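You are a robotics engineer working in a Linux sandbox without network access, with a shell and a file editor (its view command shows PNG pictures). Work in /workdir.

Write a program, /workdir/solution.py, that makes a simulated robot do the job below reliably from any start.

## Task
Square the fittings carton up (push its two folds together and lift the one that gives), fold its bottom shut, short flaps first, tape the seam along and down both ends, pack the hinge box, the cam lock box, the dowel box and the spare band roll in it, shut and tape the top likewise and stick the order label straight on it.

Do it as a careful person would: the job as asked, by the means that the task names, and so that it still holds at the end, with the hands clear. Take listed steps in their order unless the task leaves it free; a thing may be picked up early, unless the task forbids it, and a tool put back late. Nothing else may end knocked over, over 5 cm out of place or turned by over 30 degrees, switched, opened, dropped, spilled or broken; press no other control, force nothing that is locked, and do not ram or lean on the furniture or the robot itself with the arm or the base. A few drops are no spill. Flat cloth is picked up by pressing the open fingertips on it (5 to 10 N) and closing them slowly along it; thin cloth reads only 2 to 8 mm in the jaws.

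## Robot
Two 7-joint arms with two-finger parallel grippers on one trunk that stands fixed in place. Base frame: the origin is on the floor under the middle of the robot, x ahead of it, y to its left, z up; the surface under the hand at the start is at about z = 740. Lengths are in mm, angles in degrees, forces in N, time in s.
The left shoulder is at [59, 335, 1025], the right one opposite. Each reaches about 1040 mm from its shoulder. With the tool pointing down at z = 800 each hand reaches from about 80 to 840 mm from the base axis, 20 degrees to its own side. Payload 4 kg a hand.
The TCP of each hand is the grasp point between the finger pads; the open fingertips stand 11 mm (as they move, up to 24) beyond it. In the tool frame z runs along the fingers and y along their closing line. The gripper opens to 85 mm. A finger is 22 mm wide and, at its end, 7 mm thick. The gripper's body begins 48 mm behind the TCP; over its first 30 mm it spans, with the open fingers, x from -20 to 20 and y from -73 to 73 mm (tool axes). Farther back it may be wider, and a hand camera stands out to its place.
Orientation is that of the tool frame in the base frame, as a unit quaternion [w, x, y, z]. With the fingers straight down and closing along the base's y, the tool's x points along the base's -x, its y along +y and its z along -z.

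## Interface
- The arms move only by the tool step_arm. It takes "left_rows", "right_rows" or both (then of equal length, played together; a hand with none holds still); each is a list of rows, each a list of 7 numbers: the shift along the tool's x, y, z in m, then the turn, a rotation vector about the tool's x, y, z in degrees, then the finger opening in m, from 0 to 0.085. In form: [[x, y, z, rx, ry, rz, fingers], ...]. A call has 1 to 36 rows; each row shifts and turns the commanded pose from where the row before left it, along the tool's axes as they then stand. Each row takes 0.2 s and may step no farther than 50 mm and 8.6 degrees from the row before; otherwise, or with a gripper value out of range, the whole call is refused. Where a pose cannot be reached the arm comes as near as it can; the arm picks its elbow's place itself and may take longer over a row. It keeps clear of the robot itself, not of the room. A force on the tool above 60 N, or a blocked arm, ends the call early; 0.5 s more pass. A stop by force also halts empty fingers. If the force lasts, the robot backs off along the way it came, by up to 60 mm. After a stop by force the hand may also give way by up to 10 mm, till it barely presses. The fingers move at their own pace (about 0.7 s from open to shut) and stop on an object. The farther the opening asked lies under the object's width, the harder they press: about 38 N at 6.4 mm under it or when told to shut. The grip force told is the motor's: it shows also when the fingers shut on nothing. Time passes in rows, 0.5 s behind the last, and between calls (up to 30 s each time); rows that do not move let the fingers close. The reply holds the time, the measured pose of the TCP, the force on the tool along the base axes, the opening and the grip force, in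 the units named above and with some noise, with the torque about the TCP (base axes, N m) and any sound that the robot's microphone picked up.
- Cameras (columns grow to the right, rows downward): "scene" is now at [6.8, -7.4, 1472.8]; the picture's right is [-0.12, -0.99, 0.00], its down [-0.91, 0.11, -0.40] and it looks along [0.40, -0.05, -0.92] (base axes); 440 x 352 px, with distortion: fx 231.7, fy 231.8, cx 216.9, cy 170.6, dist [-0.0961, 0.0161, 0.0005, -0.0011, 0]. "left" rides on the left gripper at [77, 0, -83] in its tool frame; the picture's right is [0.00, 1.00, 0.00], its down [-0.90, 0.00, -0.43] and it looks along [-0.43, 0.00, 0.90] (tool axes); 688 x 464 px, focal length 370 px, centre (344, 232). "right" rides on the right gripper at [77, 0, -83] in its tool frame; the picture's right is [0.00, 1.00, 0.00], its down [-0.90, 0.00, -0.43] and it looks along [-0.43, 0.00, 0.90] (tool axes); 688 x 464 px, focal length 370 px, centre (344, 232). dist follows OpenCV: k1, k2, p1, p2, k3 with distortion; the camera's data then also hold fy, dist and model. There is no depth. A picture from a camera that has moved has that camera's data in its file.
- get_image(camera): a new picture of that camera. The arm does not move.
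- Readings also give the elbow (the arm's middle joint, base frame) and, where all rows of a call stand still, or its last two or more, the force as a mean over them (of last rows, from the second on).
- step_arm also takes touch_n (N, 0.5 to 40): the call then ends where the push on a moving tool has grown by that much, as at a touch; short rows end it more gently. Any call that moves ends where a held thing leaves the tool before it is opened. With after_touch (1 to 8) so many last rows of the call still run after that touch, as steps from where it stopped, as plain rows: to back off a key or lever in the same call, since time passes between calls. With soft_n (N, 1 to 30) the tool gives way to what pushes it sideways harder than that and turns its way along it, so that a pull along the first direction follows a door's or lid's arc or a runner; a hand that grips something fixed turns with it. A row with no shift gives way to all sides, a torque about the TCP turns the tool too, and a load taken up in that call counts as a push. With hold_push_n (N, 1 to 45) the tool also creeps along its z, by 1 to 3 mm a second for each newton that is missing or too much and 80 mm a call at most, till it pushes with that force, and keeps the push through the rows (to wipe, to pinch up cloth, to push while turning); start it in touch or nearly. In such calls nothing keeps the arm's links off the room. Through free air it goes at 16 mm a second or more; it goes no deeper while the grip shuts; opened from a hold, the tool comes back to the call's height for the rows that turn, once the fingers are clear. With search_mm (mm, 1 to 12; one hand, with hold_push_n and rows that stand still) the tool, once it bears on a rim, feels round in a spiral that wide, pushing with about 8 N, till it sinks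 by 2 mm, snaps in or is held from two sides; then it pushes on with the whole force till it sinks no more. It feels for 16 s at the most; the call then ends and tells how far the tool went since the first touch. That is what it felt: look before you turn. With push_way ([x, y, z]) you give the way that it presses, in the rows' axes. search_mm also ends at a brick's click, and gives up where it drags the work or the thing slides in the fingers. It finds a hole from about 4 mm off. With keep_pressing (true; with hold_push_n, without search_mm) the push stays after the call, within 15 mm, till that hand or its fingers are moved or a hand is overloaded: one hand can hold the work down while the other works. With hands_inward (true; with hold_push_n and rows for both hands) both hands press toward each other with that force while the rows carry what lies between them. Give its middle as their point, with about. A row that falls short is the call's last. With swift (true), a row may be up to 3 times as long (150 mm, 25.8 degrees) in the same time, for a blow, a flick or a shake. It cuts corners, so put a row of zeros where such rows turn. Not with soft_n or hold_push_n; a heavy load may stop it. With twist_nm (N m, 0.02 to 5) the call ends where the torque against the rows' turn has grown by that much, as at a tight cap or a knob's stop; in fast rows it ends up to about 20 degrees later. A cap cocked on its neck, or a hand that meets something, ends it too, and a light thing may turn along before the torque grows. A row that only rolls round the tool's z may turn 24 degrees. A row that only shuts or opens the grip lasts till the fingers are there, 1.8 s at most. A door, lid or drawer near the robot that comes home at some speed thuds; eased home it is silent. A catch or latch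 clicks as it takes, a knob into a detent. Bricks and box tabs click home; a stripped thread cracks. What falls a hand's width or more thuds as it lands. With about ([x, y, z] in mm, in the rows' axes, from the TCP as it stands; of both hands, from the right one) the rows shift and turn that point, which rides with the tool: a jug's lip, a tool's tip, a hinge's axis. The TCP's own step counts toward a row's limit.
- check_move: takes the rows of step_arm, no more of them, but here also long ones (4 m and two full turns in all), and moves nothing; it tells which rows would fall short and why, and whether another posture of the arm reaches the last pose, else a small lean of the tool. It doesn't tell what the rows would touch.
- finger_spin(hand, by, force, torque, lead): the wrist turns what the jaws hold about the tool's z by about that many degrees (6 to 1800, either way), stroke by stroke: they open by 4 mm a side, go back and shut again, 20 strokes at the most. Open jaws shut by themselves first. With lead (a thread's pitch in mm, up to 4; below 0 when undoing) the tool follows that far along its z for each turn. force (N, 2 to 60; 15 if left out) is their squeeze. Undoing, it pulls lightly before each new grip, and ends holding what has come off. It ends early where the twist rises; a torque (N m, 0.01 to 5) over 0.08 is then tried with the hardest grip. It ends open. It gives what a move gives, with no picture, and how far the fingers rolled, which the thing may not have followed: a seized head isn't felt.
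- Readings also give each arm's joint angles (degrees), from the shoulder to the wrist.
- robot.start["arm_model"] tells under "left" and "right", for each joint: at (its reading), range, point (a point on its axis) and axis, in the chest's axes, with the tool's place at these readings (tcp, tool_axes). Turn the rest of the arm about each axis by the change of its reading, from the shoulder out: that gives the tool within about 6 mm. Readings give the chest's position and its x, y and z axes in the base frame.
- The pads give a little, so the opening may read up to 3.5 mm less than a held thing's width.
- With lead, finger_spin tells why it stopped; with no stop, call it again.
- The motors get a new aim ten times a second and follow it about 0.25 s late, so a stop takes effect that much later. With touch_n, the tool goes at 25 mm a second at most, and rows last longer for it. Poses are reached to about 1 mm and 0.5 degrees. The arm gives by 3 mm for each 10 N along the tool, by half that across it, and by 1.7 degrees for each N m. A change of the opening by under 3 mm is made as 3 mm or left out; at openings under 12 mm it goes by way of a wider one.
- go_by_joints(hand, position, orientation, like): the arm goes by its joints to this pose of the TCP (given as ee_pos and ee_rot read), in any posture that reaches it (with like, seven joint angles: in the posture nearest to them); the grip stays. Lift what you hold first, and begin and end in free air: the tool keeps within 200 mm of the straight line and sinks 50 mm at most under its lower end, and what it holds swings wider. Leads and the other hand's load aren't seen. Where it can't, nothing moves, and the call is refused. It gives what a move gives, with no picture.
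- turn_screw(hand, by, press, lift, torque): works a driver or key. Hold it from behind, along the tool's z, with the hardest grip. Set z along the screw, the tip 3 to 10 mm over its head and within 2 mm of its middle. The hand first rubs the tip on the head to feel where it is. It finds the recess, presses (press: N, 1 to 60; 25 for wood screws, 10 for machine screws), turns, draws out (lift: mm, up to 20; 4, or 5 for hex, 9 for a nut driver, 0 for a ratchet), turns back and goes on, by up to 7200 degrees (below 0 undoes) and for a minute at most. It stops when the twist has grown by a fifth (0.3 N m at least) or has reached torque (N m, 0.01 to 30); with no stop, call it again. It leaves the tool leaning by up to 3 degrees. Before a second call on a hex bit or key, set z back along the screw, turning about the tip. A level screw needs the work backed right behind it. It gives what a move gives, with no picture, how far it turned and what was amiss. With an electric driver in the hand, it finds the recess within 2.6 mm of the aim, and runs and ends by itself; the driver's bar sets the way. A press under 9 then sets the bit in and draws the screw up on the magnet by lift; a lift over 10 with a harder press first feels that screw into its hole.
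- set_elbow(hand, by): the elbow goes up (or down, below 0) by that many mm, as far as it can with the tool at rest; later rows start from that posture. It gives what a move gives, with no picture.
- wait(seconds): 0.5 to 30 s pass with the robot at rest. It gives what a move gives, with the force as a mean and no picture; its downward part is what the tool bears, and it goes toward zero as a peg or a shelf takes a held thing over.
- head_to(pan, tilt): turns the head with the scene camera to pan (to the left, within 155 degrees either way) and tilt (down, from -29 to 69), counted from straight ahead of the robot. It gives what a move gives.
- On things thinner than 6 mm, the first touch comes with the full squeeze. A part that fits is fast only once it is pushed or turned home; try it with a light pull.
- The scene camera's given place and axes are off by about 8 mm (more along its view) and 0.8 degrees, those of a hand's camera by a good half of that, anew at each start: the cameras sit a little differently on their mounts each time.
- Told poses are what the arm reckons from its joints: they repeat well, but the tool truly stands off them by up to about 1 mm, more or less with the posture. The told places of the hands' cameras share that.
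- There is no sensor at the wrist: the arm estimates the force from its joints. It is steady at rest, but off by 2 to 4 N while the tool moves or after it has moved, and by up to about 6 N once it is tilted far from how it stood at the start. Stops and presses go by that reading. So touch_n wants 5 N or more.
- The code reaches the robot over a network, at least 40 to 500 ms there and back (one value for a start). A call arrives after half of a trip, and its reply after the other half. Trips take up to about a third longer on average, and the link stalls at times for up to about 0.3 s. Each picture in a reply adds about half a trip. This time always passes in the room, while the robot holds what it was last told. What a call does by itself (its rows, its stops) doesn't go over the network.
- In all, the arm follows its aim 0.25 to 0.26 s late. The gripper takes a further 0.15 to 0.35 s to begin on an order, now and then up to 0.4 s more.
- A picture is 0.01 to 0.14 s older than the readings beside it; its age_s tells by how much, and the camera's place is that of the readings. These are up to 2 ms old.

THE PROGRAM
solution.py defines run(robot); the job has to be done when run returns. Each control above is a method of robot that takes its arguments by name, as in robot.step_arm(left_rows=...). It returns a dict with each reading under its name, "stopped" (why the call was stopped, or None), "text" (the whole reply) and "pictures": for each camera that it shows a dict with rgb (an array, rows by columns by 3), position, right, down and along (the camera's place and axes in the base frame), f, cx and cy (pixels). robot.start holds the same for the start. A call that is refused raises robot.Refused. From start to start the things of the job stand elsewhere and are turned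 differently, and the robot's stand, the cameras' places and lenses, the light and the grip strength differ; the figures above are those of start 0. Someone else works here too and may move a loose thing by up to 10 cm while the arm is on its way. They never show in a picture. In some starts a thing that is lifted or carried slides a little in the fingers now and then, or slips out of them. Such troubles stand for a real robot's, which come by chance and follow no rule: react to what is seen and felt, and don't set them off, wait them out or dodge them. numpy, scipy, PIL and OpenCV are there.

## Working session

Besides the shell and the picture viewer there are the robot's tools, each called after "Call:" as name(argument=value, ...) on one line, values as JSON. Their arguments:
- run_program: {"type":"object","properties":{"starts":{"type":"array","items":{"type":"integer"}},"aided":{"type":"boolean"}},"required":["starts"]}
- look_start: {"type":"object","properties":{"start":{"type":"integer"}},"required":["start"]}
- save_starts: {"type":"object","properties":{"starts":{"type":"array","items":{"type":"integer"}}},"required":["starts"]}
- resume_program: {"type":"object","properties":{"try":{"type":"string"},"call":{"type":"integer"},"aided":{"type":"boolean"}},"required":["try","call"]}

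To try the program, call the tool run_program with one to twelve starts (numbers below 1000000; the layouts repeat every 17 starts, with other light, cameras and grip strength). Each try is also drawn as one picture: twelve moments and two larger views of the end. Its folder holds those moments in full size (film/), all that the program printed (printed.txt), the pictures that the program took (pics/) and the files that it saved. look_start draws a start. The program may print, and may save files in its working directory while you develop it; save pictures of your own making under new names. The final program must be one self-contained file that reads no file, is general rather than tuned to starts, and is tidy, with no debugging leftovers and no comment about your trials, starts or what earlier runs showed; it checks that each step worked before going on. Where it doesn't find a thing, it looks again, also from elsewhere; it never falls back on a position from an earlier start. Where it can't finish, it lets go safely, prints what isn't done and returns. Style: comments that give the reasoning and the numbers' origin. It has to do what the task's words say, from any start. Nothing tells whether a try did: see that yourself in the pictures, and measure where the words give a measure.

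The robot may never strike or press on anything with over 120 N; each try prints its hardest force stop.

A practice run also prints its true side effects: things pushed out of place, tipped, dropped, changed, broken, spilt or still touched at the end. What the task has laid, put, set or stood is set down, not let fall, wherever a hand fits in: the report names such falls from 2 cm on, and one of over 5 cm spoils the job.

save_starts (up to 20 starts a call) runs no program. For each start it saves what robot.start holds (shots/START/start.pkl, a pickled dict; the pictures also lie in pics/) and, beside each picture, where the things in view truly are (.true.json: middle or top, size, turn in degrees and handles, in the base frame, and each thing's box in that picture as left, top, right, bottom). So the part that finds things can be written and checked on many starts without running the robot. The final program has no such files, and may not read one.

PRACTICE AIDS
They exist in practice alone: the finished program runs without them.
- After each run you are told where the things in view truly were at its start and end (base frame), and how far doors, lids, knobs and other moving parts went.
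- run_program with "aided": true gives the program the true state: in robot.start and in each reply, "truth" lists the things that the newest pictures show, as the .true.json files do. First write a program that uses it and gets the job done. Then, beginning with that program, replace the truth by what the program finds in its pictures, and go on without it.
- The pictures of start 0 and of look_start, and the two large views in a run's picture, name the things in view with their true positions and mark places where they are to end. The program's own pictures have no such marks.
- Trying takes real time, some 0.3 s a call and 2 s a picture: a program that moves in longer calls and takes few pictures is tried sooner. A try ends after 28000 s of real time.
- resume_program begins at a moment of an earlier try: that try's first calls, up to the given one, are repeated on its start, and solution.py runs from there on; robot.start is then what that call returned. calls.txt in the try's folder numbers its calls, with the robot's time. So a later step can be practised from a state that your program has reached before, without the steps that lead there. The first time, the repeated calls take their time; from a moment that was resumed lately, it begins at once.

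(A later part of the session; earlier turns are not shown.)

```bash
cd /workdir && cat src/eyes.py
```

```text
# ---------------------------------------------------------------- seeing

def block(u, w, z):
    """The corners of a box, from its three spans."""
    return np.array([(a, b, c) for a in u for b in w for c in z], float)


def prism(outline, z):
    return np.array([(u, w, c) for c in z for u, w in outline], float)


def drum(u, w, radius, z):
    return prism([(u + radius * cos(a), w + radius * sin(a)) for a in range(0, 360, 15)], z)


def dots(solid):
    """Points 12 mm apart on the lines between a solid's corners; of a round one, along its rims."""
    return np.vstack([np.linspace(a, b, 2 + int(norm(a - b) / 12))
                      for i, a in enumerate(solid) for b in (solid[:i] if len(solid) <= 8 else [solid[i - 1]])])


# With the table balanced to grey, a colour is told by a = (R - G) / sum and b = (G - B) / sum, which shade
# leaves alone. Each has a test on a, b and the brightness over the table's, and a mix of R, G and B that falls
# off at its edge.
COLOURS = {
    'brown': (lambda a, b, v: (a > .03) & (b > .045) & (a < 1.7 * b), (1, 0, -1)),
    'orange': (lambda a, b, v: (a + b > .22) & (a > .1), (1, 0, -1)),
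    'red': (lambda a, b, v: (a > .2) & (b < .3 * a), (1, -1, 0)),
    'blue': (lambda a, b, v: (a + b < -.13) & (b < -.05), (-1, 0, 1)),
    'green': (lambda a, b, v: (a < -.06) & (b > .01), (-1, 1, 0)),
    'yellow': (lambda a, b, v: (b > .12) & (a < .5 * b) & (a > -.02), (0, 1, -1)),
    'white': (lambda a, b, v: (v > 1.16) & (a + b < .04), (1, 0, 0)),
}


class Model:
    """A thing's looks in one stance: convex solids of one colour about a middle at some height. They may hang on
    further values with a likely spread; a fit starts from these, or from others. It looks the same again after
    turning by period. Extras are parts of other colours, which are in the way all the same."""

    def __init__(self, colour, solids, height=TABLE, period=180, values=(), spread=(), others=(), extras=()):
        self.colour, self.height, self.period, self.extras = colour, height, period, extras
        self.values, self.spread, self.starts = vec(*values), vec(*spread), [values, *others]
        self.solids = solids if callable(solids) else lambda: solids

    def at(self, place, values=None):
        return [place.put(s) for s in self.solids(*(self.values if values is None else values))]

    def hides(self, view, place, values):
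        """The pixels in which it hides its own coloured parts."""
        return 0


class View:
    """A picture and its camera; error is how that camera is shifted (mm) and turned (degrees) on its mount."""

    def __init__(self, name, picture, error):
        self.name, self.error = name, error
        self.rgb = np.asarray(picture['rgb'], np.float32)
        self.position = vec(*picture['position'])
        self.axes = np.array([picture[k] for k in ('right', 'down', 'along')], float)
        self.focal = vec(picture['f'], picture.get('fy', picture['f']))
        self.centre, self.lens = vec(picture['cx'], picture['cy']), picture.get('dist')
        self.hidden = np.zeros(self.rgb.shape[:2], np.uint8)
        self.masks = {}

    def local(self, points):
        return ((points - self.position) @ self.axes.T - self.error[:3]) @ matrix(np.radians(self.error[3:]))

    def project(self, points):
        local = self.local(points)
        p = np.clip(local[..., :2] / np.maximum(local[..., 2:], 5), -20, 20)
        if self.lens is not None:
            k1, k2, p1, p2, k3 = self.lens
            r = np.minimum((p * p).sum(-1, keepdims=True), 2.5)
            p = p * (1 + r * (k1 + r * (k2 + r * k3)) + 2 * p @ [[p2], [p1]]) + r * (p2, p1)
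        return self.centre + self.focal * p

    def read(self, image, pixels, outside=0):
        """The image's values at these pixels."""
        flat = pixels.reshape(-1, 2).astype(np.float32)
        flat = np.pad(flat, ((0, 256 - len(flat) % 256), (0, 0))).reshape(-1, 256, 2)
        values = cv2.remap(image, flat, None, cv2.INTER_LINEAR, borderValue=(outside,) * 3)
        return values.reshape(-1, *image.shape[2:])[:pixels.size // 2].reshape(pixels.shape[:-1] + image.shape[2:])

    def draw(self, solids, grow=0):
        mask = np.zeros_like(self.hidden)
        for solid in solids:
            if self.local(solid)[:, 2].min() > 5:
                cv2.fillConvexPoly(mask, cv2.convexHull(np.int32(self.project(solid) * 8)), 1, shift=3)
        return cv2.dilate(mask, np.ones((2 * grow + 1,) * 2, np.uint8))

    def mask(self, colour):
        if colour not in self.masks:
            r, g, b = np.moveaxis(cv2.GaussianBlur(self.rgb, (0, 0), .7), 2, 0)
            total = r + g + b + .05
            self.masks[colour] = np.float32(COLOURS[colour][0]((r - g) / total, (g - b) / total, total / 3))
        return self.masks[colour]

    def edges(self, solids, colour, reach, hidden):
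        """Looks for the solids' outline, up to reach mm off where they would show.

        Returns for each find its two corners and share between them, the pixel and the normal;
        and how many places were looked at."""
        ends, shares, normals, first = [], [], [], 0
        for solid in solids:
            pixels = self.project(solid)
            hull = cv2.convexHull(np.float32(pixels), returnPoints=False)[:, 0]
            for i, j in zip(hull, np.roll(hull, -1)):
                side = pixels[j] - pixels[i]
                n = min(int(norm(side) / 5 + .6), 150)
                ends += [(first + i, first + j)] * n
                shares += [(k + .5) / n for k in range(n)]
                normals += [vec(side[1], -side[0]) / max(norm(side), 1)] * n
            first += len(solid)
        ends, shares, normals = np.reshape(ends, (-1, 2)).astype(int), vec(*shares)[:, None], np.reshape(normals, (-1, 2))
        corners = np.vstack(solids)
        points = corners[ends[:, 0]] * (1 - shares) + corners[ends[:, 1]] * shares
        pixels = self.project(points)
        depth = np.maximum(self.local(points)[:, 2], 40)
        span = np.maximum(reach * self.focal[0] / depth, 1.5)[:, None]
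        # Slits of under 9 mm, as between the flaps, are no outline.
        own, beyond = self.draw(solids), pixels + 9 * self.focal[0] / depth[:, None] * normals
        keep = (self.read(own, pixels + 2 * normals) | self.read(own, beyond) | self.read(hidden, pixels, 1)) == 0
        ends, shares, normals, pixels, span = (a[keep] for a in (ends, shares, normals, pixels, span))
        steps = np.arange(-1 * math.ceil(span.max(initial=2)) - 3, span.max(initial=2) + 3.1, .5)
        lines = pixels[:, None] + steps[:, None] * normals[:, None]
        level = self.read(self.rgb @ np.float32(COLOURS[colour][1]), lines)
        inside, covered = self.read(self.mask(colour), lines), self.read(hidden, lines, 1)
        # Four samples are two pixels: about the cameras' blur.
        fall = sum(np.roll(level, k, 1) - np.roll(level, -k, 1) for k in (1, 2, 3, 4)) / 4
        likely = np.maximum(np.roll(inside, 3, 1), np.roll(inside, 6, 1)) > .4
        likely &= (np.roll(covered, -4, 1) == 0) & (abs(steps) <= span) & (fall > .06)
        likely &= (fall >= np.roll(fall, 1, 1)) & (fall >= np.roll(fall, -1, 1))
        best = np.argmax(likely * fall * (1 - .4 * abs(steps) / span), 1)
        rows = np.flatnonzero(likely[np.arange(len(best)), best])
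        before, peak, after = (fall[rows, best[rows] + k] for k in (-1, 0, 1))
        off = steps[best[rows]] + .25 * (after - before) / (2 * peak - before - after + 1e-6)
        return (ends[rows], shares[rows], pixels[rows] + off[:, None] * normals[rows], normals[rows]), len(best)


def search(model, views, hidden, spots):
    """The few places among spots that have the model's colour within its outline and not around it."""
    solids = model.solids(*model.values)
    chance = np.random.default_rng(0)
    inner = np.array([chance.dirichlet([.3] * 4) @ s[chance.choice(len(s), 4, False)] for s in (solids * 48)[:48]])
    hull = cv2.convexHull(np.float32(np.vstack(solids)[:, :2]))[:, 0]
    rim = np.linspace(hull, np.roll(hull, 1, 0), 9)[:8].swapaxes(0, 1).reshape(-1, 2)
    rim = rim[np.linspace(0, len(rim), 33)[:32].astype(int)]
    outer = np.c_[rim + 18 * (rim - hull.mean(0)) / np.linalg.norm(rim - hull.mean(0), axis=1, keepdims=True),
                  np.full(32, inner[:, 2].mean())]
    points, weights = np.vstack([inner, outer]), np.r_[np.ones(48), -np.ones(32)]
    kernel = np.ones((7, 7), np.uint8)
    maps = [(cv2.morphologyEx(v.mask(model.colour), cv2.MORPH_CLOSE, kernel) * 2 - 1) * (1 - h) for v, h in zip(views, hidden)]
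    spots = np.c_[spots, np.full(len(spots), model.height)]
    spots = spots[sum(v.read(cv2.dilate(m, kernel, iterations=3), v.project(spots)) > 0 for v, m in zip(views, maps)) > 0]
    found = []
    for yaw in -np.arange(0, model.period, 10 if len(spots) else 360):
        placed = spots[:, None] + points @ turned(Z, yaw).T
        scores = sum(v.read(m, v.project(placed)) @ weights for v, m in zip(views, maps))
        found += [(scores[k], Place(*spots[k], yaw)) for k in np.argsort(-scores)[:6]]
    places = []
    for _, place in sorted(found, key=lambda f: -f[0]):
        if all(norm(place.middle - p.middle) > 25 or abs(wrap(place.yaw - p.yaw, model.period)) > 25 for p in places):
            places.append(place)
    return places[:4]


def fit(model, place, views, hidden, errors=(), reaches=(14, 8, 4, 3), loose=(100, 100, 40)):
    """Draws the model onto its edges in the views; errors are those of cameras, to be found along with it.

    Returns the place, the model's values, and which share of the outline was found, of how many looks."""
    fits = []
    for first in model.starts:
        if not fits or fits[0][2] < SURE + .1:
            fits.append(fit_from(first, model, place, views, hidden, errors, reaches, loose))
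    return max(fits, key=lambda found: found[2])


def fit_from(first, model, place, views, hidden, errors, reaches, loose):
    n = 3 + len(model.values)
    x = np.concatenate([place.middle[:2], [place.yaw], model.values, *errors])
    # The cameras are told to be some 5 mm and 0.5 degrees off.
    prior = np.concatenate([x[:n], np.zeros(6 * len(errors))])
    x[3:n] = first
    spread = np.concatenate([loose, model.spread, *[[5, 5, 5, .5, .5, .5]] * len(errors)])

    def stance(x):
        return Place(x[0], x[1], place.middle[2], x[2]), x[3:n]

    def solids(x):
        for k, error in enumerate(errors):
            error[:] = x[n + 6 * k:][:6]
        return model.at(*stance(x))

    def misses(x, finds):
        corners = np.vstack(solids(x))
        return np.concatenate([((v.project(corners[ends[:, 0]] * (1 - share) + corners[ends[:, 1]] * share) - pixel)
                                * normal).sum(1) for v, ((ends, share, pixel, normal), _) in zip(views, finds)])

    for reach in reaches:
        finds = [v.edges(solids(x), model.colour, reach, h | model.hides(v, *stance(x))) for v, h in zip(views, hidden)]
        for scale in (reach / 3, reach / 5):
            weight = 1 / np.sqrt(1 + (misses(x, finds) / scale) ** 2) / 2
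            x = least_squares(lambda x: np.r_[misses(x, finds) * weight, (x - prior) / spread], x,
                              x_scale=spread, method='lm', max_nfev=3 * len(x) + 3).x
    looks = sum(count for _, count in finds)
    # An edge fits within a pixel and a half or, from close by, within a millimetre.
    middle = np.vstack(solids(x)).mean(0)
    slack = [max(1.5, v.focal[0] / max(norm(v.position - middle), 60)) for v in views]
    share = (abs(misses(x, finds)) < np.repeat(slack, [len(found[0]) for found, _ in finds])).sum() / max(looks, 1)
    return *stance(x), share, looks


def hand_parts(opening):
    """The hand as boxes in the tool's axes, a little oversize: body, camera, wrist, fingers and knuckles."""
    half = opening / 2
    parts = [block((-54, 40), (-60, 60), (-135, -50)), block((40, 97), (-47, 47), (-167, -84)),
             block((-44, 44), (-44, 44), (-350, -135))]
    for s in (-1, 1):
        parts += [block((-13, 13), (s * half, s * (half + 11)), (-28, tip_length(opening) + 1)),
                  block((-15, 15), (s * (half + 2), s * (42 + .75 * half)), (-52, -26))]
    return np.array(parts)


def hand_gap(pose, points):
    """How far the hand at this pose stays off the points."""
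    parts, local = hand_parts(pose[2]), ((points - pose[0]) @ pose[1])[:, None]
    out = np.maximum(parts.min(1) - local, local - parts.max(1))
    return float((np.linalg.norm(np.maximum(out, 0), axis=2) + np.minimum(out.max(2), 0)).min(initial=100))


def robot_solids(body):
    """Rough shapes of both arms, for what they hide."""
    solids = []
    for h in HANDS:
        p, R = body.pose(h)
        solids += [p + part @ R.T for part in hand_parts(body.opening(h))]
        joints = [*body.arm[h].forward(body.joints(h))[2][[1, 3, 5]], p - 130 * R[:, 2]]
        ball = block((-42, 42), (-42, 42), (-42, 42))
        solids += [a + f * (b - a) + ball for a, b in zip(joints, joints[1:]) for f in np.linspace(0, 1, 9)]
    return solids


# ---------------------------------------------------------------- the things

# Measured on the carton: 220 x 150 x 96 inside, of 3 mm board, with flaps of 75.
HALF_LENGTH, HALF_WIDTH, HALF_HEIGHT = 113.0, 78.0, 49.5      # outside, shut
SHORT_HINGE, LONG_HINGE = 44.5, 48.0      # from the middle of the walls
FLAP = 75.0
FOLD = 186.5        # from the middle of the flat carton
ON_SIDE, ON_FLAPS, ON_BOTTOM = TABLE + 78.5, TABLE + 124, TABLE + 49.5    # height of the walls' middle
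FLOOR = TABLE + 6.5     # inside, on the short bottom flaps

CARTON, GUN, LABEL = 'carton', 'tape gun', 'order label'
GOODS = {'hinge box': ('blue', (110, 55, 35)), 'cam lock box': ('green', (80, 50, 30)),
         'dowel box': ('yellow', (70, 45, 32)), 'spare band roll': ('brown', (55, 55, 22))}


def sheet(u, w, z):
    """A rectangle whose two ends along u lie at the two heights."""
    return np.array([(a, b, c) for a, c in zip(u, z) for b in w], float)


def wheel(radius, width):
    return drum(0, radius, radius, (-width / 2, width / 2))[:, [0, 2, 1]]


def good_models(colour, size):
    """As it lies, tipped onto its side, and on top of something else."""
    length, width, height = size
    if length == width:
        flat, tipped, period = drum(0, 0, length / 2, (0, height)), wheel(length / 2, height), 10
    else:
        flat, tipped = (block((-length / 2, length / 2), (-w / 2, w / 2), (0, h)) for w, h in ((width, height), (height, width)))
        period = 180
    return [Model(colour, [flat], period=period), Model(colour, [tipped]),
            Model(colour, lambda lift: [flat + lift * Z], period=period, values=(25,), spread=(5,))]


def carton_model(height, short=0, long=0, other_end_open=True):
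    """The squared carton. Its values are how far the corners are off square, and the angles of the short and
    long flaps on top; on its side, that is the end toward the robot."""
    def solids(shear, *angles):
        parts = [block((-HALF_LENGTH, HALF_LENGTH), (-HALF_WIDTH, HALF_WIDTH), (-LONG_HINGE, LONG_HINGE))]
< truncated lines 288-301 >
...quare; lying on its side it may sag.
    sagging = [(shear, *angles) for shear in (-12, 12) if height == ON_SIDE and other_end_open]
    return Model('brown', solids, height, period, (0, *angles), (7 if sagging else 3 if other_end_open else .5, *spread), sagging)


# The upper layer of the flat carton: the back wall, and the left wall that rises to it.
FLAT = Model('brown', [sheet((-35, FOLD), (-48, 48), (12.5, 12.5)), sheet((-32, FOLD - 4), (-124.5, 124.5), (12.5, 12.5)),
                       sheet((-FOLD, -35), (-44, 44), (7, 12)), sheet((4 - FOLD, -38), (-122, 122), (7, 12))])
# The flaps are open, then the short ones creased, then the long ones, then all taped; creases spring back by 40 %.
FLAP_ANGLES = ((0, 0), (78, 0), (75, 53), (90, 90))
# The carton's forms in the order of the job.
FORMS = [FLAT, carton_model(ON_SIDE), *[carton_model(ON_FLAPS, *angles) for angles in FLAP_ANGLES],
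         carton_model(ON_SIDE, other_end_open=False), *[carton_model(ON_BOTTOM, *angles, False) for angles in FLAP_ANGLES]]

# The gun lies on its side plate, with u toward its nose and its origin under the place where it is gripped.
ROLL, HANDLE = drum(74.5, 27, 54, (7, 55)), block((-114.5, 15), (-10.5, 10.5), (16, 43))
FREE_TAPE, NOSE = prism(((124, 48), (156, -35)), (7, 55)), drum(178, -30, 16, (0, 58))
PLATE = prism(((-3, -17), (-3, 40), (110, 41), (192, -33), (183, -44)), (2,))
GUN_MODEL = Model('orange', [ROLL, HANDLE], period=360, extras=[FREE_TAPE, NOSE])
HANDLE_AXIS = 29.5


class FallenGun(Model):
    """The gun as it may lie or lean after a fall: by the height of its handle, its pitch, and its roll about the handle."""

    def __init__(self, *stance):
        super().__init__(GUN_MODEL.colour, lambda *values: self.turn([ROLL, HANDLE, FREE_TAPE], *values), period=360,
                         values=stance, spread=(12, 12, 18), extras=self.turn([NOSE, PLATE], *stance))

    @classmethod
    def on_table(cls, pitch, roll):
        return cls(-np.vstack(cls.turn([ROLL, HANDLE, NOSE], 0, pitch, roll))[:, 2].min(), pitch, roll)

    @staticmethod
    def turn(parts, height, pitch, roll):
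        return [(part - HANDLE_AXIS * Z) @ (turned(Y, pitch) @ turned(X, roll)).T + height * Z for part in parts]

    def hides(self, view, place, values):
        plate, (foot, top) = (place.put(part) for part in self.turn([PLATE, prism([(75, 0)], (2, 3))], *values))
        return view.draw([plate], 2) if (view.position - foot) @ (top - foot) < 0 else 0


# The label juts out toward -u from the liner on its dispenser, which helps to find it.
LABEL_MODEL = Model('white', [sheet((-45, 45), (-30, 30), (0, 0))], TABLE + 75)
LINER_MODEL = Model('white', [sheet((-45, 45), (-30, 30), (0, 0)), sheet((4, 95), (-50, 50), (0, 0))], TABLE + 75, 360,
                    extras=[block((6, 98), (-53, 53), (-75, 0))])

SCENE = 'scene'
USED_DEPTH = 540    # of the table; what lies farther back is out of reach
SEEN, LIKELY, SURE = .5, .6, .72    # shares of a thing's outline; the first can be met by chance


def eye_pose(eye, target, side):
    """The pose that has the hand's camera at eye, looking at target from that side of the hand."""
    along = unit(target - eye)
    up = unit(side - along * (side @ along))
    R = frame(.9 * along + .43 * up, .9 * up - .43 * along)
    return eye - R @ vec(77, 0, -83), R, 85


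class Eyes:
    """Knows where and in which stance the things were last seen."""

    def __init__(self, body):
        self.body = body
        self.error = {camera: np.zeros(6) for camera in (SCENE, *HANDS)}
        # Until the table is seen: the part of it that lies under the hands.
        self.front, self.right, self.left, self.leaflet = 430, -400, 400, [(720, -400), (720, 400)]
        self.tint, self.level = {}, np.zeros(3)
        self.stances = {CARTON: [FLAT], GUN: [GUN_MODEL], LABEL: [LINER_MODEL], **{n: good_models(*GOODS[n]) for n in GOODS}}
        self.model = {name: models[0] for name, models in self.stances.items()}
        self.place, self.values, self.confirmed = {}, {}, {}

    def note(self, name, place, model=None, values=None):
        self.model[name] = model or self.model[name]
        if name == CARTON:
            self.stances[name] = [self.model[name]]
        self.place[name], self.values[name] = place.but(z=self.model[name].height), values

    def solids(self, name):
        place = self.place[name]
        return self.model[name].at(place, self.values[name]) + [place.put(s) for s in self.model[name].extras]

    def points(self, *names):
        """Points on the edges and faces of those of these things that stand on the table."""
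        return np.vstack([vec(0, 0, -1e4), *[dots(s) for name in names if name in self.place for s in self.solids(name)]])

    def others(self, *names):
        return self.points(*[name for name in self.place if name not in names])

    def off_others(self, points, name):
        """How far these points stay outside of the ground that the other things and the leaflet cover; negative inside."""
        things = [np.vstack(self.solids(other)) for other in self.place if other != name] + [self.leaflet_solid()]
        hulls = [cv2.convexHull(np.float32(corners[:, :2])) for corners in things]
        return min(-cv2.pointPolygonTest(hull, (x, y), True) for hull in hulls for x, y, _ in points)

    def to_leaflet(self, points):
        x, y = points[..., 0], points[..., 1]
        (x0, y0), (x1, y1) = self.leaflet
        beside = np.maximum(0, np.maximum(y0 - y, y - y1))
        ahead = np.interp(y, (y0, y1), (x0, x1)) - x
        return np.where(beside > 0, np.hypot(beside, np.maximum(ahead, 0)), ahead)

    def room(self, points):
        """How far these points lie from the table's edges and in front of the leaflet, whichever is less."""
        x, y = points[..., 0], points[..., 1]
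        return np.min([x - self.front, self.front + USED_DEPTH - x, y - self.right, self.left - y, self.to_leaflet(points)], 0)

    def leaflet_solid(self):
        """It leans back from its foot."""
        return np.array([(x + back, y, TABLE + up) for x, y in self.leaflet for back, up in ((0, 0), (95, 265), (130, 0))])

    def spots(self, step, margin):
        """A grid over the table, up to margin from its edges."""
        grid = np.mgrid[self.front + margin:self.front + USED_DEPTH:step, self.right:self.left:step].reshape(2, -1).T
        return grid[self.room(grid) >= margin]

    def view(self, camera, picture=None):
        """A picture in which the table is a grey of 1 and the robot is masked."""
        view = View(camera, picture or self.body.call('get_image', camera=camera)['pictures'][camera], self.error[camera])
        view.hidden = view.draw(robot_solids(self.body), 3 if camera == SCENE else 10)
        spots = self.spots(15, 20)
        pixels = view.project(np.c_[spots, np.full(len(spots), TABLE)])
        colours = view.read(view.rgb, pixels)[view.read(view.hidden, pixels, 1) == 0] + 1
        tints = colours / colours.mean(1, keepdims=True)
        known = self.tint.get(camera)
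        # The light is warm, so the bare table is at most a tenth redder than it is blue.
        grey = abs(tints - (vec(1.06, 1, .94) if known is None else known)).max(1) < (.11 if known is None else .05)
        grey &= colours.mean(1) > 50
        if grey.sum() > 30:
            self.tint.setdefault(camera, np.median(tints[grey], 0))
        level = np.median(colours[grey].mean(1)) if grey.sum() > 30 else 130
        view.rgb = view.rgb / np.float32(level * self.tint.get(camera, 1))
        return view

    def find_table(self, view):
        """The table's edges and the foot of the leaflet, where its grey ends in a picture from the head."""
        xs, ys = np.arange(150, 1200, 4), np.arange(-900, 900, 4)
        pixels = view.project(np.stack([*np.meshgrid(xs, ys, indexing='ij'), np.full((len(xs), len(ys)), TABLE)], -1))
        rgb, shown = view.read(view.rgb, pixels), view.read(view.hidden, pixels, 1) == 0

        def largest(mask):
            mask = cv2.morphologyEx(np.uint8(mask & shown), cv2.MORPH_OPEN, np.ones((3, 3), np.uint8))
            count, labels, sizes, _ = cv2.connectedComponentsWithStats(mask, connectivity=4)
            expect(count > 1 and sizes[1:, 4].max() > 1500, 'the table is not in sight')
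            return labels == 1 + np.argmax(sizes[1:, 4])

        grey = (np.ptp(rgb, axis=2) < .1) & (abs(rgb.mean(2) - 1.05) < .25)
        card = (view.read(view.mask('brown'), pixels) > .5) & (rgb.mean(2) > .65)
        table = grey & largest(cv2.dilate(np.uint8(card), np.ones((5, 5), np.uint8)) | grey)
        rows, columns = np.flatnonzero(table.sum(1) > 100), np.flatnonzero(table.sum(0) > 25)
        self.front, self.right, self.left = xs[rows[0]], ys[columns[0]], ys[columns[-1]]
        middle = abs(ys - (self.left + self.right) / 2) < 330
        white = largest((rgb.mean(2) > 1.3) & middle & (xs > self.front + 250)[:, None])
        # The leaflet's foot is the near side of what is white; it is 420 wide.
        first = np.argmax(white, 0)
        foot = np.flatnonzero(white.any(0) & (first < np.percentile(first[white.any(0)], 30) + 25))
        slope = np.median((first[foot[20:]] - first[foot[:-20]]) / (foot[20:] - foot[:-20]))
        x, y = np.median(xs[first[foot]] - slope * ys[foot]), np.median(ys[foot])
        self.leaflet = [(x + slope * end, end) for end in (y - 215, y + 215)]
        self.body.arm[RIGHT].wall = self.right - 145    # the room's wall runs that far from the table

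    def covers(self, name, view):
        """What hides the thing in this view, or could be taken for it."""
        solids = [self.leaflet_solid()] if name != CARTON else []
        for other, place in self.place.items():
            alike = {self.model[name].colour, self.model[other].colour} <= {'brown', 'orange'}
            nearer = other == CARTON and name in self.place and (
                norm((place.middle - view.position)[:2]) < norm((self.place[name].middle - view.position)[:2]))
            if other != name and (alike or nearer):
                solids += self.solids(other)
        return view.hidden | view.draw(solids, 1 if view.name == SCENE else 3)

    def match(self, name, model, views, hidden, place):
        """Fits a model from place on: the share of its outline that shows, its place and its values."""
        reaches = (28, 14, 8, 4, 3) if name == CARTON else (14, 8, 4, 3)
        place, values, share, looks = fit(model, place.but(z=model.height), views, hidden, reaches=reaches)
        if model is LINER_MODEL:
            place, _, share, looks = fit(LABEL_MODEL, place, views, hidden, reaches=(4, 3))
            share *= share      # the bare liner has half of that outline too
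        if (abs(values - model.values) > 3 * model.spread + 2).any():
            share /= 2
        return share * min(1, looks / (12 if [v.name for v in views] == [SCENE] else 30)), place, model, values

    def see(self, name, views):
        """Notes where the thing is, if the views show it: where it was or, failing that, anywhere in any stance.

        Returns the share of its outline that shows, or 0."""
        hidden, last = [self.covers(name, v) for v in views], self.place.get(name)
        fits = [self.match(name, self.model[name], views, hidden, last)] if last else []
        if not fits or fits[0][0] < SURE or name == CARTON and len(self.stances[name]) > 1:
            spots = self.spots(12 if name == CARTON else 7, -10)
            for model in self.stances[name]:
                places = search(model, views, hidden, spots) + ([last] if last and model is not self.model[name] else [])
                fits += [self.match(name, model, views, hidden, place) for place in places]
        share, place, model, values = max(fits, default=(0, None, None, None),
                                          key=lambda f: f[0] + .1 * bool(last and f[1].near(last, 15, 10)))
        if share > SEEN:
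            if last and model.period == 180 and abs(wrap(place.yaw - last.yaw)) > 90:
                place, values = place.facing(last.yaw), None
            self.note(name, place, model, values)
            self.confirmed[name] = model
        return share * (share > SEEN)

    def reddest(self, views):
        """Roughly where the gun is, as nothing else on the table is red. None if it does not show."""
        spots = self.spots(8, -40)
        points = np.c_[spots, np.full(len(spots), TABLE + 35)]
        red = sum(v.read(cv2.blur(v.mask('red') * (1 - self.covers(GUN, v)), (9, 9)), v.project(points)) for v in views)
        return points[red.argmax()] if red.max() > .6 else None

    def see_fallen_gun(self, views, near):
        hidden, spots = [self.covers(GUN, v) for v in views], near[:2] + np.mgrid[-130:131:13, -130:131:13].reshape(2, -1).T
        models = [FallenGun.on_table(pitch, roll) for pitch in (-20, 0, 20) for roll in range(0, 360, 45)]
        fits = [self.match(GUN, model, views, hidden, place) for model in models for place in search(model, views, hidden, spots)[:2]]
        share, place, _, values = max(fits, default=(0, None, None, None), key=lambda f: f[0])
        if share > SEEN:
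            self.note(GUN, place, FallenGun(*values))
        return share > SEEN

    def look(self, name, *cameras):
        return self.see(name, [self.view(camera) for camera in cameras])

    def unmoved(self, name, *cameras):
        """Whether the thing shows where it was noted; the note stays as it is."""
        noted = self.place[name], self.model[name], self.values[name]
        there = self.look(name, *cameras) and self.place[name].near(noted[0], 8, 5 + 180 * (noted[1].period < 180))
        self.note(name, *noted)
        return there

    def slide(self, hand, colour, solids, spread, camera):
        """How a thing has slid between the pads, where solids tell in the tool's axes how it should lie:
        along x and z, and turned about y. None if it does not show."""
        p, R = self.body.pose(hand)

        def slid(dx, dz, turn):
            return [p + (s @ turned(Y, turn).T + (dx, 0, dz)) @ R.T for s in solids]

        view, model = self.view(camera), Model(colour, slid, 0, 360, (0, 0, 0), spread, [(0, 0, 12), (0, 0, -12)])
        _, values, share, looks = fit(model, Place(0, 0, 0, 0), [view], [view.hidden], (), (14, 8, 4, 3, 2), (1e-3,) * 3)
        return values if share > SEEN and looks > 20 else None

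    def calibrate(self, views):
        """Finds how the cameras sit on their mounts: that must make the flat carton fit all views at once."""
        hidden = [v.hidden for v in views]
        place, _, share, _ = fit(FLAT, self.place[CARTON], views, hidden, list(self.error.values()), (35, 25, 14, 8, 4, 3, 3))
        if share > SURE:
            self.note(CARTON, place)
        else:
            for error in self.error.values():
                error[:] = 0
        return share > SURE
```

```bash
cd /workdir && cat src/core.py
```

```text
import math
import re
from contextlib import suppress
from itertools import product

import cv2
import numpy as np
from scipy.optimize import least_squares
from scipy.spatial import KDTree
from scipy.spatial.distance import cdist
from scipy.spatial.transform import Rotation

LEFT, RIGHT = 'left', 'right'
HANDS = (LEFT, RIGHT)
SIDE = {LEFT: 1, RIGHT: -1}
X, Y, Z = np.eye(3)
TABLE = 740.0


class Trouble(Exception):
    """A step did not work out."""


class Slipped(Trouble):
    """What a hand carried has left its fingers."""


class FellShort(Trouble):
    """A hand did not get where it was sent."""


class Refusal(Trouble):
    """The robot would not make a move."""


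def expect(good, what):
    if not good:
        raise Trouble(what)


# ---------------------------------------------------------------- geometry

def vec(*a):
    return np.array(a, float)


def norm(v):
    return float(np.linalg.norm(v))


def unit(v):
    return np.asarray(v, float) / norm(v)


def sin(a):
    return math.sin(math.radians(a))


def cos(a):
    return math.cos(math.radians(a))


def wrap(a, period=360):
    return (a + period / 2) % period - period / 2


def heading(yaw):
    return vec(cos(yaw), sin(yaw), 0)


def yaw_of(v):
    return math.degrees(math.atan2(v[1], v[0]))


def turned(axis, angle):
    return Rotation.from_rotvec(unit(axis) * math.radians(angle)).as_matrix()


def rotvec(R):
    return Rotation.from_matrix(R).as_rotvec()


def matrix(rv):
    return Rotation.from_rotvec(rv).as_matrix()


def skew(vectors):
    """The matrices of the cross products with these vectors."""
    return np.tensordot(vectors, [[[0, 0, 0], [0, 0, -1], [0, 1, 0]], [[0, 0, 1], [0, 0, 0], [-1, 0, 0]],
                                  [[0, -1, 0], [1, 0, 0], [0, 0, 0]]], 1)


def frame(z, x):
    """Tool axes with the fingers along z and the camera on the side of x."""
    z = unit(z)
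    x = unit(x - z * (z @ x))
    return np.column_stack([x, np.cross(z, x), z])


def leaning(way, angle):
    """Direction of fingers that point down and, by angle, toward way."""
    return -Z * cos(angle) + way * sin(angle)


def tip_length(opening):
    """How far the fingertips stand beyond the TCP; they swing on an arc."""
    return float(np.interp(opening, [0, 20, 40, 60, 85], [23, 23.5, 21.8, 18, 10.3]))


def by_tip(point, R, opening=0):
    """The pose that has the middle between the fingertips at point."""
    return point - R[:, 2] * tip_length(opening), R, opening


def shifted(pose, by):
    return (pose[0] + by,) + tuple(pose[1:])


def despite(slide, pose):
    """The pose that brings a thing which has slid in the fingers to where it would be at pose."""
    R = pose[1] @ turned(Y, -slide[2])
    return (pose[0] - R @ (slide[0], 0, slide[1]), R) + tuple(pose[2:])


class Place:
    """A thing's middle and yaw; u runs along it and w across, to the left of u."""

    def __init__(self, x, y, z, yaw):
        self.middle, self.yaw = vec(x, y, z), yaw
        self.u, self.w = heading(yaw), heading(yaw + 90)

    def at(self, u=0, w=0, z=0):
        return self.middle + u * self.u + w * self.w + z * Z

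    def put(self, points):
        """From the thing's own axes into the robot's."""
        return self.middle + points @ np.array([self.u, self.w, Z])

    def near(self, other, mm, deg):
        return norm((other.middle - self.middle)[:2]) < mm and abs(wrap(other.yaw - self.yaw, 180)) < deg

    def but(self, z=None, yaw=None):
        return Place(*self.middle[:2], self.middle[2] if z is None else z, self.yaw if yaw is None else yaw)

    def toward(self, other, f):
        return Place(*self.middle + f * (other.middle - self.middle), self.yaw + f * (other.yaw - self.yaw))

    def facing(self, yaw):
        """The same place of a symmetric thing, with u as near to yaw as can be."""
        return self.but(yaw=yaw + wrap(self.yaw - yaw, 180))


# ---------------------------------------------------------------- the arms

UPPER_ARM, FOREARM, WRIST = 421.0, 315.0, 308.0     # by the arm model; the last is from the wrist's bend to the TCP
END_MARGIN = vec(20, 15, 20, 6, 20, 12, 20)         # degrees that each joint should stay off its ends
NEAR, FAR = 250, 730    # wrist to shoulder, with the elbow at the ends of its range


class Arm:
    """Kinematics from the robot's own arm model, to choose poses that it can follow."""

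    def __init__(self, model, chest):
        self.q0 = vec(*model['at'])
        self.limit, self.middle = np.max(model['range'], 1), np.mean(model['range'], 1)
        self.points = np.array(model['point']) + chest
        self.axes = np.array([unit(a) for a in model['axis']])
        self.cross = skew(self.axes)
        self.tcp = vec(*model['tcp']) + chest
        self.tool = matrix(rotvec(np.array(model['tool_axes']).T))
        self.shoulder = self.points[1]
        self.wall = -700        # y of the wall on the right

    def forward(self, q):
        R, t, points, axes = np.eye(3), np.zeros(3), [], []
        for p, a, K, d in zip(self.points, self.axes, self.cross, np.radians(q - self.q0)):
            points.append(R @ p + t)
            axes.append(R @ a)
            R = R @ (np.eye(3) + math.sin(d) * K + (1 - math.cos(d)) * K @ K)
            t = points[-1] - R @ p
        return R @ self.tcp + t, R @ self.tool, np.array(points), np.array(axes)

    def _jacobian(self, q):
        p, R, points, axes = self.forward(q)
        return p, R, np.vstack([np.einsum('ijk,ik->ji', skew(axes), p - points) / 300, axes.T])

    def follow(self, q, pose):
        """The joints at pose and the miss in mm, if the arm goes there from q by the least joint motion, as it does."""
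        for _ in range(12):
            p, R, J = self._jacobian(q)
            miss = np.r_[(pose[0] - p) / 300, rotvec(pose[1] @ R.T)]
            if norm(miss) < .005:
                break
            dq = J.T @ np.linalg.solve(J @ J.T + 1e-4 * np.eye(6), miss * min(1, .25 / norm(miss)))
            q = np.clip(q + np.degrees(dq), -self.limit + 2 * self.middle, self.limit)
        return q, 300 * norm(miss)

    def swivel(self, q):
        """How far the elbow is swung outward from straight up, about the line from shoulder to wrist."""
        points = self.forward(q)[2]
        line = unit(points[5] - points[1])
        up = unit(Z - line * line[2])
        elbow = points[3] - points[1]
        return math.degrees(math.atan2(elbow @ np.cross(up, line) * np.sign(self.shoulder[1]), elbow @ up))

    def postures(self, pose, bend=1):
        """Joint angles for a pose with the elbow swung out by various angles, and the wrist bent that way (1 or -1).

        They are worked out for an arm without its small offsets, which stands straight up at zero, and then refined."""
        out = pose[0] - WRIST * pose[1][:, 2] - self.shoulder
        line, d = unit(out), np.clip(norm(out), NEAR, FAR)
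        up = unit(Z - line * line[2])
        along = (d * d + UPPER_ARM ** 2 - FOREARM ** 2) / (2 * d)
        _, upright, _, axes = self.forward(np.zeros(7))
        for swivel in (0, 15, 28, 40, 52, 65, 80):
            aside = cos(swivel) * up + sin(swivel) * np.cross(up, line) * np.sign(self.shoulder[1])
            elbow = along * line + math.sqrt(UPPER_ARM ** 2 - along ** 2) * aside
            upper, fore = frame(elbow, line), frame(d * line - elbow, -elbow)
            a, b, c = Rotation.from_matrix(fore.T @ pose[1] @ upright.T).as_euler('ZYZ', True)
            q = vec(*Rotation.from_matrix(upper).as_euler('ZYZ', True), math.degrees(math.acos(upper[:, 2] @ fore[:, 2])),
                    a + 90 - 90 * bend, bend * b, c + 90 - 90 * bend)
            q, miss = self.follow(wrap(q) * np.sign(axes.sum(1)), pose)
            if miss < 2 and (abs(q - self.middle) < self.limit - self.middle - 3).all():
                yield q

    def strain(self, q, poses):
        """How badly the arm follows the poses from q: misses, joints near their ends, the elbow near the wall
        or the table, inward or far out, the upper arm so upright that the shoulder may go over, and the forearm turned over."""
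        worst = 0
        for pose in poses:
            q, miss = self.follow(q, pose)
            ends = np.maximum(0, abs(q - self.middle) - (self.limit - self.middle - END_MARGIN))
            swivel, joints = self.swivel(q), self.forward(q)[2]
            wall = max(0, self.wall + 90 - joints[:, 1].min(), TABLE + 190 - joints[3, 2])
            worst = max(worst, max(0, miss - 2) + (ends ** 2).sum() / 15 + (wall / 8) ** 2
                        + (max(0, 10 - swivel) / 8) ** 2 + (max(0, swivel - 50) / 20) ** 2
                        + (np.clip(16 - q[1], 0, 22) / 3.5) ** 2 + (max(0, abs(q[4]) - 105) / 12) ** 2)
        return worst

    def room(self, *poses):
        """The least margin of the poses in mm: to the wrist's reach, and at 4 mm a degree to the end of its bend."""
        margins = []
        for p, R, *_ in poses:
            out = p - WRIST * R[:, 2] - self.shoulder
            d = np.clip(norm(out), NEAR, FAR)
            elbow = math.acos((FOREARM ** 2 + d * d - UPPER_ARM ** 2) / (2 * FOREARM * d))
            bend = math.degrees(math.acos(unit(out) @ R[:, 2]) - .8 * elbow)
            margins += [FAR - norm(out), norm(out) - NEAR - 20, 4 * (self.limit[5] - bend)]
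        return min(margins)

    def within_reach(self, pose):
        """The pose, shifted toward or away from the shoulder as far as it needs."""
        out = unit(pose[0] - WRIST * pose[1][:, 2] - self.shoulder)
        tries = [shifted(pose, d * out) for d in (0, -15, 15, -30, 30, -50, 50, -75, 75, -100, 100, -130)]
        return max(tries, key=lambda t: min(self.room(t), 15))


class Body:
    """The robot, moved by absolute poses (position, axes, opening); None leaves a part as it is."""

    def __init__(self, robot):
        self.robot, self.now = robot, dict(robot.start)
        chest = vec(*self.now['chest position'])
        self.arm = {h: Arm(self.now['arm_model'][h], chest) for h in HANDS}
        self.aim = {h: (*self.pose(h), self.opening(h)) for h in HANDS}
        self.carrying, self.width = {}, {}      # by hand: the name of the thing, and the opening on it
        self.grasp, self.heard = None, ''       # how the gun is held; the sounds of late

    def call(self, name, **arguments):
        try:
            reply = getattr(self.robot, name)(**arguments)
        except self.robot.Refused as refusal:
            raise Refusal(f'the robot refused {name}: {refusal}')
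        self.now.update(reply)
        self.heard += ' '.join(re.findall('heard:(.*)', reply['text']))
        stop = reply.get('stopped') or ''
        if stop:    # any stop sets the aims of both hands to where they are
            self.aim = {h: (*self.pose(h), self.aim[h][2]) for h in HANDS}
        for h in self.carrying:
            if ('left the tool' in stop and h + ' hand' in stop or self.now[h + '_grip_force'] < 4
                    or self.opening(h) < self.width[h] / 2 - 1):
                raise Slipped(f'the {self.carrying.pop(h)} slipped out of the fingers')
        return reply

    def hold(self, hand, name):
        self.carrying[hand], self.width[hand] = name, self.opening(hand)

    def pose(self, hand):
        w, x, y, z = self.now[hand + '_ee_rot']
        return vec(*self.now[hand + '_ee_pos']), Rotation.from_quat([x, y, z, w]).as_matrix()

    def opening(self, hand):
        return self.now[hand + '_opening']

    def joints(self, hand):
        return vec(*self.now[hand + '_joint angles'])

    def force(self, hand):
        return vec(*self.now[hand + '_wrist_force'])

    def lag(self, hand):
        """How far the tool is held off its aim: about 0.7 mm per newton, and less noisy than the force."""
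        return self.pose(hand)[0] - self.aim[hand][0]

    def wait(self, seconds):
        self.call('wait', seconds=seconds)

    def _rows(self, ways, mm, deg):
        """Cuts ways of equal length into steps of at most mm and deg."""
        rows, last = [], dict(self.aim)
        for goals in zip(*ways.values()):
            legs, n = {}, 1
            for h, goal in zip(ways, goals):
                new = tuple(a if b is None else b for a, b in zip(last[h], (*goal, None, None)))
                shift, turn = new[0] - last[h][0], rotvec(last[h][1].T @ new[1])
                n = max(n, math.ceil(max(norm(shift) / mm, math.degrees(norm(turn)) / deg) - 1e-6))
                legs[h], last[h] = (last[h], shift, turn, new[2]), new
            rows += [{h: (old[0] + shift * k / n, old[1] @ matrix(turn * k / n), opening)
                      for h, (old, shift, turn, opening) in legs.items()} for k in range(1, n + 1)]
        return rows

    def move(self, mm=40, deg=7, rest=1, touch=None, **ways):
        """Moves the named hands together through a pose or a list of poses each.

        Returns whether it ended at a touch."""
        ways = {h: way if isinstance(way, list) else [way] for h, way in ways.items()}
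        rows = self._rows(ways, mm, deg)
        rows += rows[-1:] * rest
        stops = 0
        while rows:
            before, batch = dict(self.aim), {h + '_rows': [] for h in rows[0]}
            for row in rows[:36]:
                for h, (p, R, opening) in row.items():
                    p0, R0, _ = self.aim[h]
                    step = [*R0.T @ (p - p0) / 1000, *np.degrees(rotvec(R0.T @ R)), min(opening, 85) / 1000]
                    batch[h + '_rows'].append([float(v) for v in step])
                    self.aim[h] = row[h]
            stop = self.call('step_arm', **batch, **({'touch_n': touch} if touch else {}))['stopped']
            if not stop:
                rows = rows[36:]
                continue
            if touch and 'as much as was asked' in stop:
                return True
            expect('left the tool' in stop and stops < 4, stop)
            # Two fingertips that only rested on card count as a grip too: go on from there.
            stops += 1
            done = re.search(r'row (\d+)', stop)
            rows = [{**before, **row} for row in rows[min(int(done[1]) if done else len(rows), len(rows), 36) - 1:]]
            rows = self._rows({h: [rows[0][h]] for h in HANDS}, mm, deg) + rows[1:]
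        short = [h for h in ways if norm(self.lag(h)) > 24]
        for h in short:
            self.aim[h] = (*self.pose(h), self.aim[h][2])
        if short:
            raise FellShort(f'the {short[0]} hand did not get where it was sent')
        return False

    def feel(self, **ways):
        """Moves slowly where nothing should be, and stops at a push of 12 N, well over the reading's drift."""
        expect(not self.move(mm=5, deg=3, touch=12, **ways), 'something is in the way')

    def shift(self, opening=None, mm=40, rest=1, **shifts):
        ways = {h: (self.aim[h][0] + by, None, opening) for h, by in shifts.items()}
        return self.move(mm=mm, rest=rest, **ways)

    def grip(self, hand, opening):
        self.move(rest=3, **{hand: (None, None, opening)})

    def route(self, hand, goal):
        """The strain and the poses of a way to goal through free air, rolling the way round that suits the wrist."""
        arm, (p0, R0, _) = self.arm[hand], self.aim[hand]
        axis = np.cross(R0[:, 2], goal[1][:, 2])
        tilt = axis / (norm(axis) + 1e-9) * math.atan2(norm(axis), R0[:, 2] @ goal[1][:, 2])
        roll = yaw_of(((matrix(tilt) @ R0).T @ goal[1])[:, 0])
        routes = []
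        for r in (roll, roll - math.copysign(360, roll)):
            way = [arm.within_reach((p0 + f * (goal[0] - p0), matrix(f * tilt) @ R0 @ turned(Z, f * r), *goal[2:]))
                   for f in np.arange(1, 8) / 8] + [goal]
            routes.append((arm.strain(self.joints(hand), way) + abs(r) / 100, way))
            if routes[0][0] < 4:
                break
        return min(routes, key=lambda route: route[0])

    def by_joints(self, hand, pose, like):
        """Where that is refused, the arm has to find a posture as it goes."""
        try:
            self.call('go_by_joints', hand=hand, position=pose[0].tolist(), like=like.tolist(),
                      orientation=np.roll(Rotation.from_matrix(pose[1]).as_quat(), 1).tolist())
            self.aim[hand] = (*pose[:2], self.aim[hand][2])
        except Refusal:
            pass

    def settle(self, hand, poses):
        """In free air: takes the posture from which the arm follows these poses best, if that gains anything."""
        arm, q, here = self.arm[hand], self.joints(hand), self.aim[hand]
        now = arm.strain(q, poses)
        if now < 2:
            return
        options = [(arm.strain(other, poses) + norm(other - q) / 100, other, here)
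                   for bend in (1, -1) for other in arm.postures(here, bend)
                   if abs(other - q).max() < 100 or norm(arm.forward((q + other) / 2)[0] - here[0]) < 70]
        # Turning the wrist over swings the tool wide, so that is done high over the table and away from the other hand.
        raised = [arm.within_reach(shifted(here, f * max(0, 1150 - here[0][2]) * Z)) for f in (1, .5)]
        high = next((pose for pose in raised if arm.strain(q, [(p, here[1]) for p in np.linspace(here[0], pose[0], 6)])
                     < arm.strain(q, [here]) + 15), here)
        alone = all(norm(high[0] - self.aim[h][0]) > 220 for h in HANDS if h != hand)
        if alone and hand not in self.carrying and min([now] + [option[0] for option in options]) > 8:
            options += [(arm.strain(other, [here] + poses) + 5, other, high)
                        for bend in (1, -1) for other in arm.postures(high, bend)]
        strain, best, pose = min(options, key=lambda option: option[0], default=(now, q, here))
        if strain < now - 1:
            if pose is not here:
                self.move(**{hand: pose})
            self.by_joints(hand, pose, best)
            if pose is not here:
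                self.move(rest=2, **{hand: here})

    def fly(self, **goals):
        """Takes each hand through free air to a pose, or to the first of a list, ready for the rest of it."""
        goals = {h: goal if isinstance(goal, list) else [goal] for h, goal in goals.items()}
        ways = {}
        for h, poses in goals.items():
            strain, ways[h] = self.route(h, poses[0])
            if strain > 9:
                self.settle(h, ways[h] + poses[1:])
        try:
            self.move(mm=48, deg=8.4, rest=2, **ways)
        except FellShort:
            # A joint has come to its end. High over the table, an empty hand may go on by its joints.
            for h, (goal, *_) in goals.items():
                postures = list(self.arm[h].postures(goal))
                if postures and h not in self.carrying and min(goal[0][2], self.aim[h][0][2]) > TABLE + 200:
                    self.by_joints(h, goal, min(postures, key=lambda q: self.arm[h].strain(q, [goal])))
            self.move(rest=2, **{h: poses[0] for h, poses in goals.items()})
        for h, poses in goals.items():
            self.settle(h, poses)
            self.aim[h] = (*self.pose(h), self.aim[h][2])       # relative rows add up small errors
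```

```bash
cd /workdir && cat sub.py && cat mk.sh && cat ev.sh && ls && ls shots | head -30 && ls runs | tail -15 && sed -n 1,60p vt.py
```

```text
def sub(path, a, b, n=1):
    path = 'src/%s.py' % path if '.' not in path else path
    t=open(path).read(); assert t.count(a)>=1, (path, a[:60]); 
    assert n!=1 or t.count(a)==1, (path, a[:60], t.count(a))
    open(path,'w').write(t.replace(a,b))
def span(path, a, b, new):
    path = 'src/%s.py' % path
    t=open(path).read(); i=t.index(a); j=t.index(b,i+1); open(path,'w').write(t[:i]+new+t[j:])
#!/bin/bash
cd /workdir; cat $(for f in "$@"; do echo src/$f.py; done) > solution.py; python3 -m py_compile solution.py
#!/bin/bash
# ev.sh dir pattern [after] [before]
sed 's/ *#.*//; s/the commanded pose.*//; s/the force on the tool changed by as much as was asked/TOUCH/; s/ cpu.*//' /workdir/runs/$1/log.txt | grep -E -A${3:-0} -B${4:-0} "$2" | cut -c1-${W:-190}
__pycache__
cs.py
dev
ed.py
ev.sh
fake.py
feas.py
feas2.py
fit.py
fit2.py
fv.sh
kin.py
lab.py
last.sh
lay.py
lg.sh
m.py
mk.sh
pics
res.sh
runs
see.sh
sh.sh
shots
solution.py
src
src_047
src_050
src_054
src_056
src_old
start0
sub.py
summ.py
summ2.py
t1.py
t10.py
t11.py
t2.py
t3.py
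t4.py
t5.py
t6.py
t9.py
tables.json
ut.py
v
vt.py
0
1
10
11
12
13
14
15
16
2
3
4
5
6
7
8
9
055_start4
055_start7
055_start9
056_start0
056_start10
056_start11
056_start12
056_start13
056_start14
056_start15
056_start2
056_start4
056_start7
056_start8
056_start9
import os; os.environ['OMP_NUM_THREADS']='1'; os.environ['OPENBLAS_NUM_THREADS']='1'
import glob,json,time,sys,pickle,re
from ut import load,save
exec(''.join(open('/workdir/src/%s.py'%f).read() for f in ('core','eyes')))
class Still:
    class Refused(Exception): pass
    def __init__(s,n): s.start=pickle.load(open(f'/workdir/shots/{n%17}/start.pkl','rb'))
def put(b,f,opening=85):
    p=load(f); h=f.split('_')[-1][:-4]
    R=np.column_stack([-.903*p['down']-.43*p['along'],p['right'],-.43*p['down']+.903*p['along']]); R=matrix(rotvec(R)); P=p['position']-R@vec(77,0,-83)
    q=b.joints(h); p0,R0=b.pose(h); b.aim[h]=(p0,R0,85)
    for pose in b.route(h,(P,R))[1]: q,_=b.arm[h].follow(q,pose)
    x,y,z,w=Rotation.from_matrix(R).as_quat(); b.now.update({h+'_ee_pos':P,h+'_ee_rot':[w,x,y,z],h+'_joint angles':q,h+'_opening':opening})
def mk(e,f): v=e.view(f.split('_')[-1][:-4],load(f)); v.file=f; return v
def show(v,solids,colour=None,s=1,reach=3,hidden=None):
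    hidden=v.hidden if hidden is None else hidden
    im=cv2.resize(np.uint8(np.clip(v.rgb*140,0,255)),None,fx=s,fy=s,interpolation=cv2.INTER_CUBIC)
    im[cv2.resize(hidden,im.shape[1::-1])>0]//=2
    for q in solids: cv2.polylines(im,[cv2.convexHull(np.int32(((v.project(q)+.5)*s-.5)*8))],True,(0,255,255),1,cv2.LINE_AA,3)
    if colour:
        for p in v.edges(solids,colour,reach,hidden)[0][2]: cv2.circle(im,tuple(np.int32(((p+.5)*s-.5)*8)),8,(255,0,255),-1,cv2.LINE_AA,3)
    return im
def true_place(T,n):
    t=T[{GUN:'red tape gun'}.get(n,n)]; p=Place(*t['centre'],t['yaw'])
    if n==CARTON: return Place(*p.at(75),p.yaw)
    if n==GUN: return Place(*p.at(-42,-18.4),p.yaw)
    return p.but(yaw=p.yaw+90) if n==LABEL else p
```

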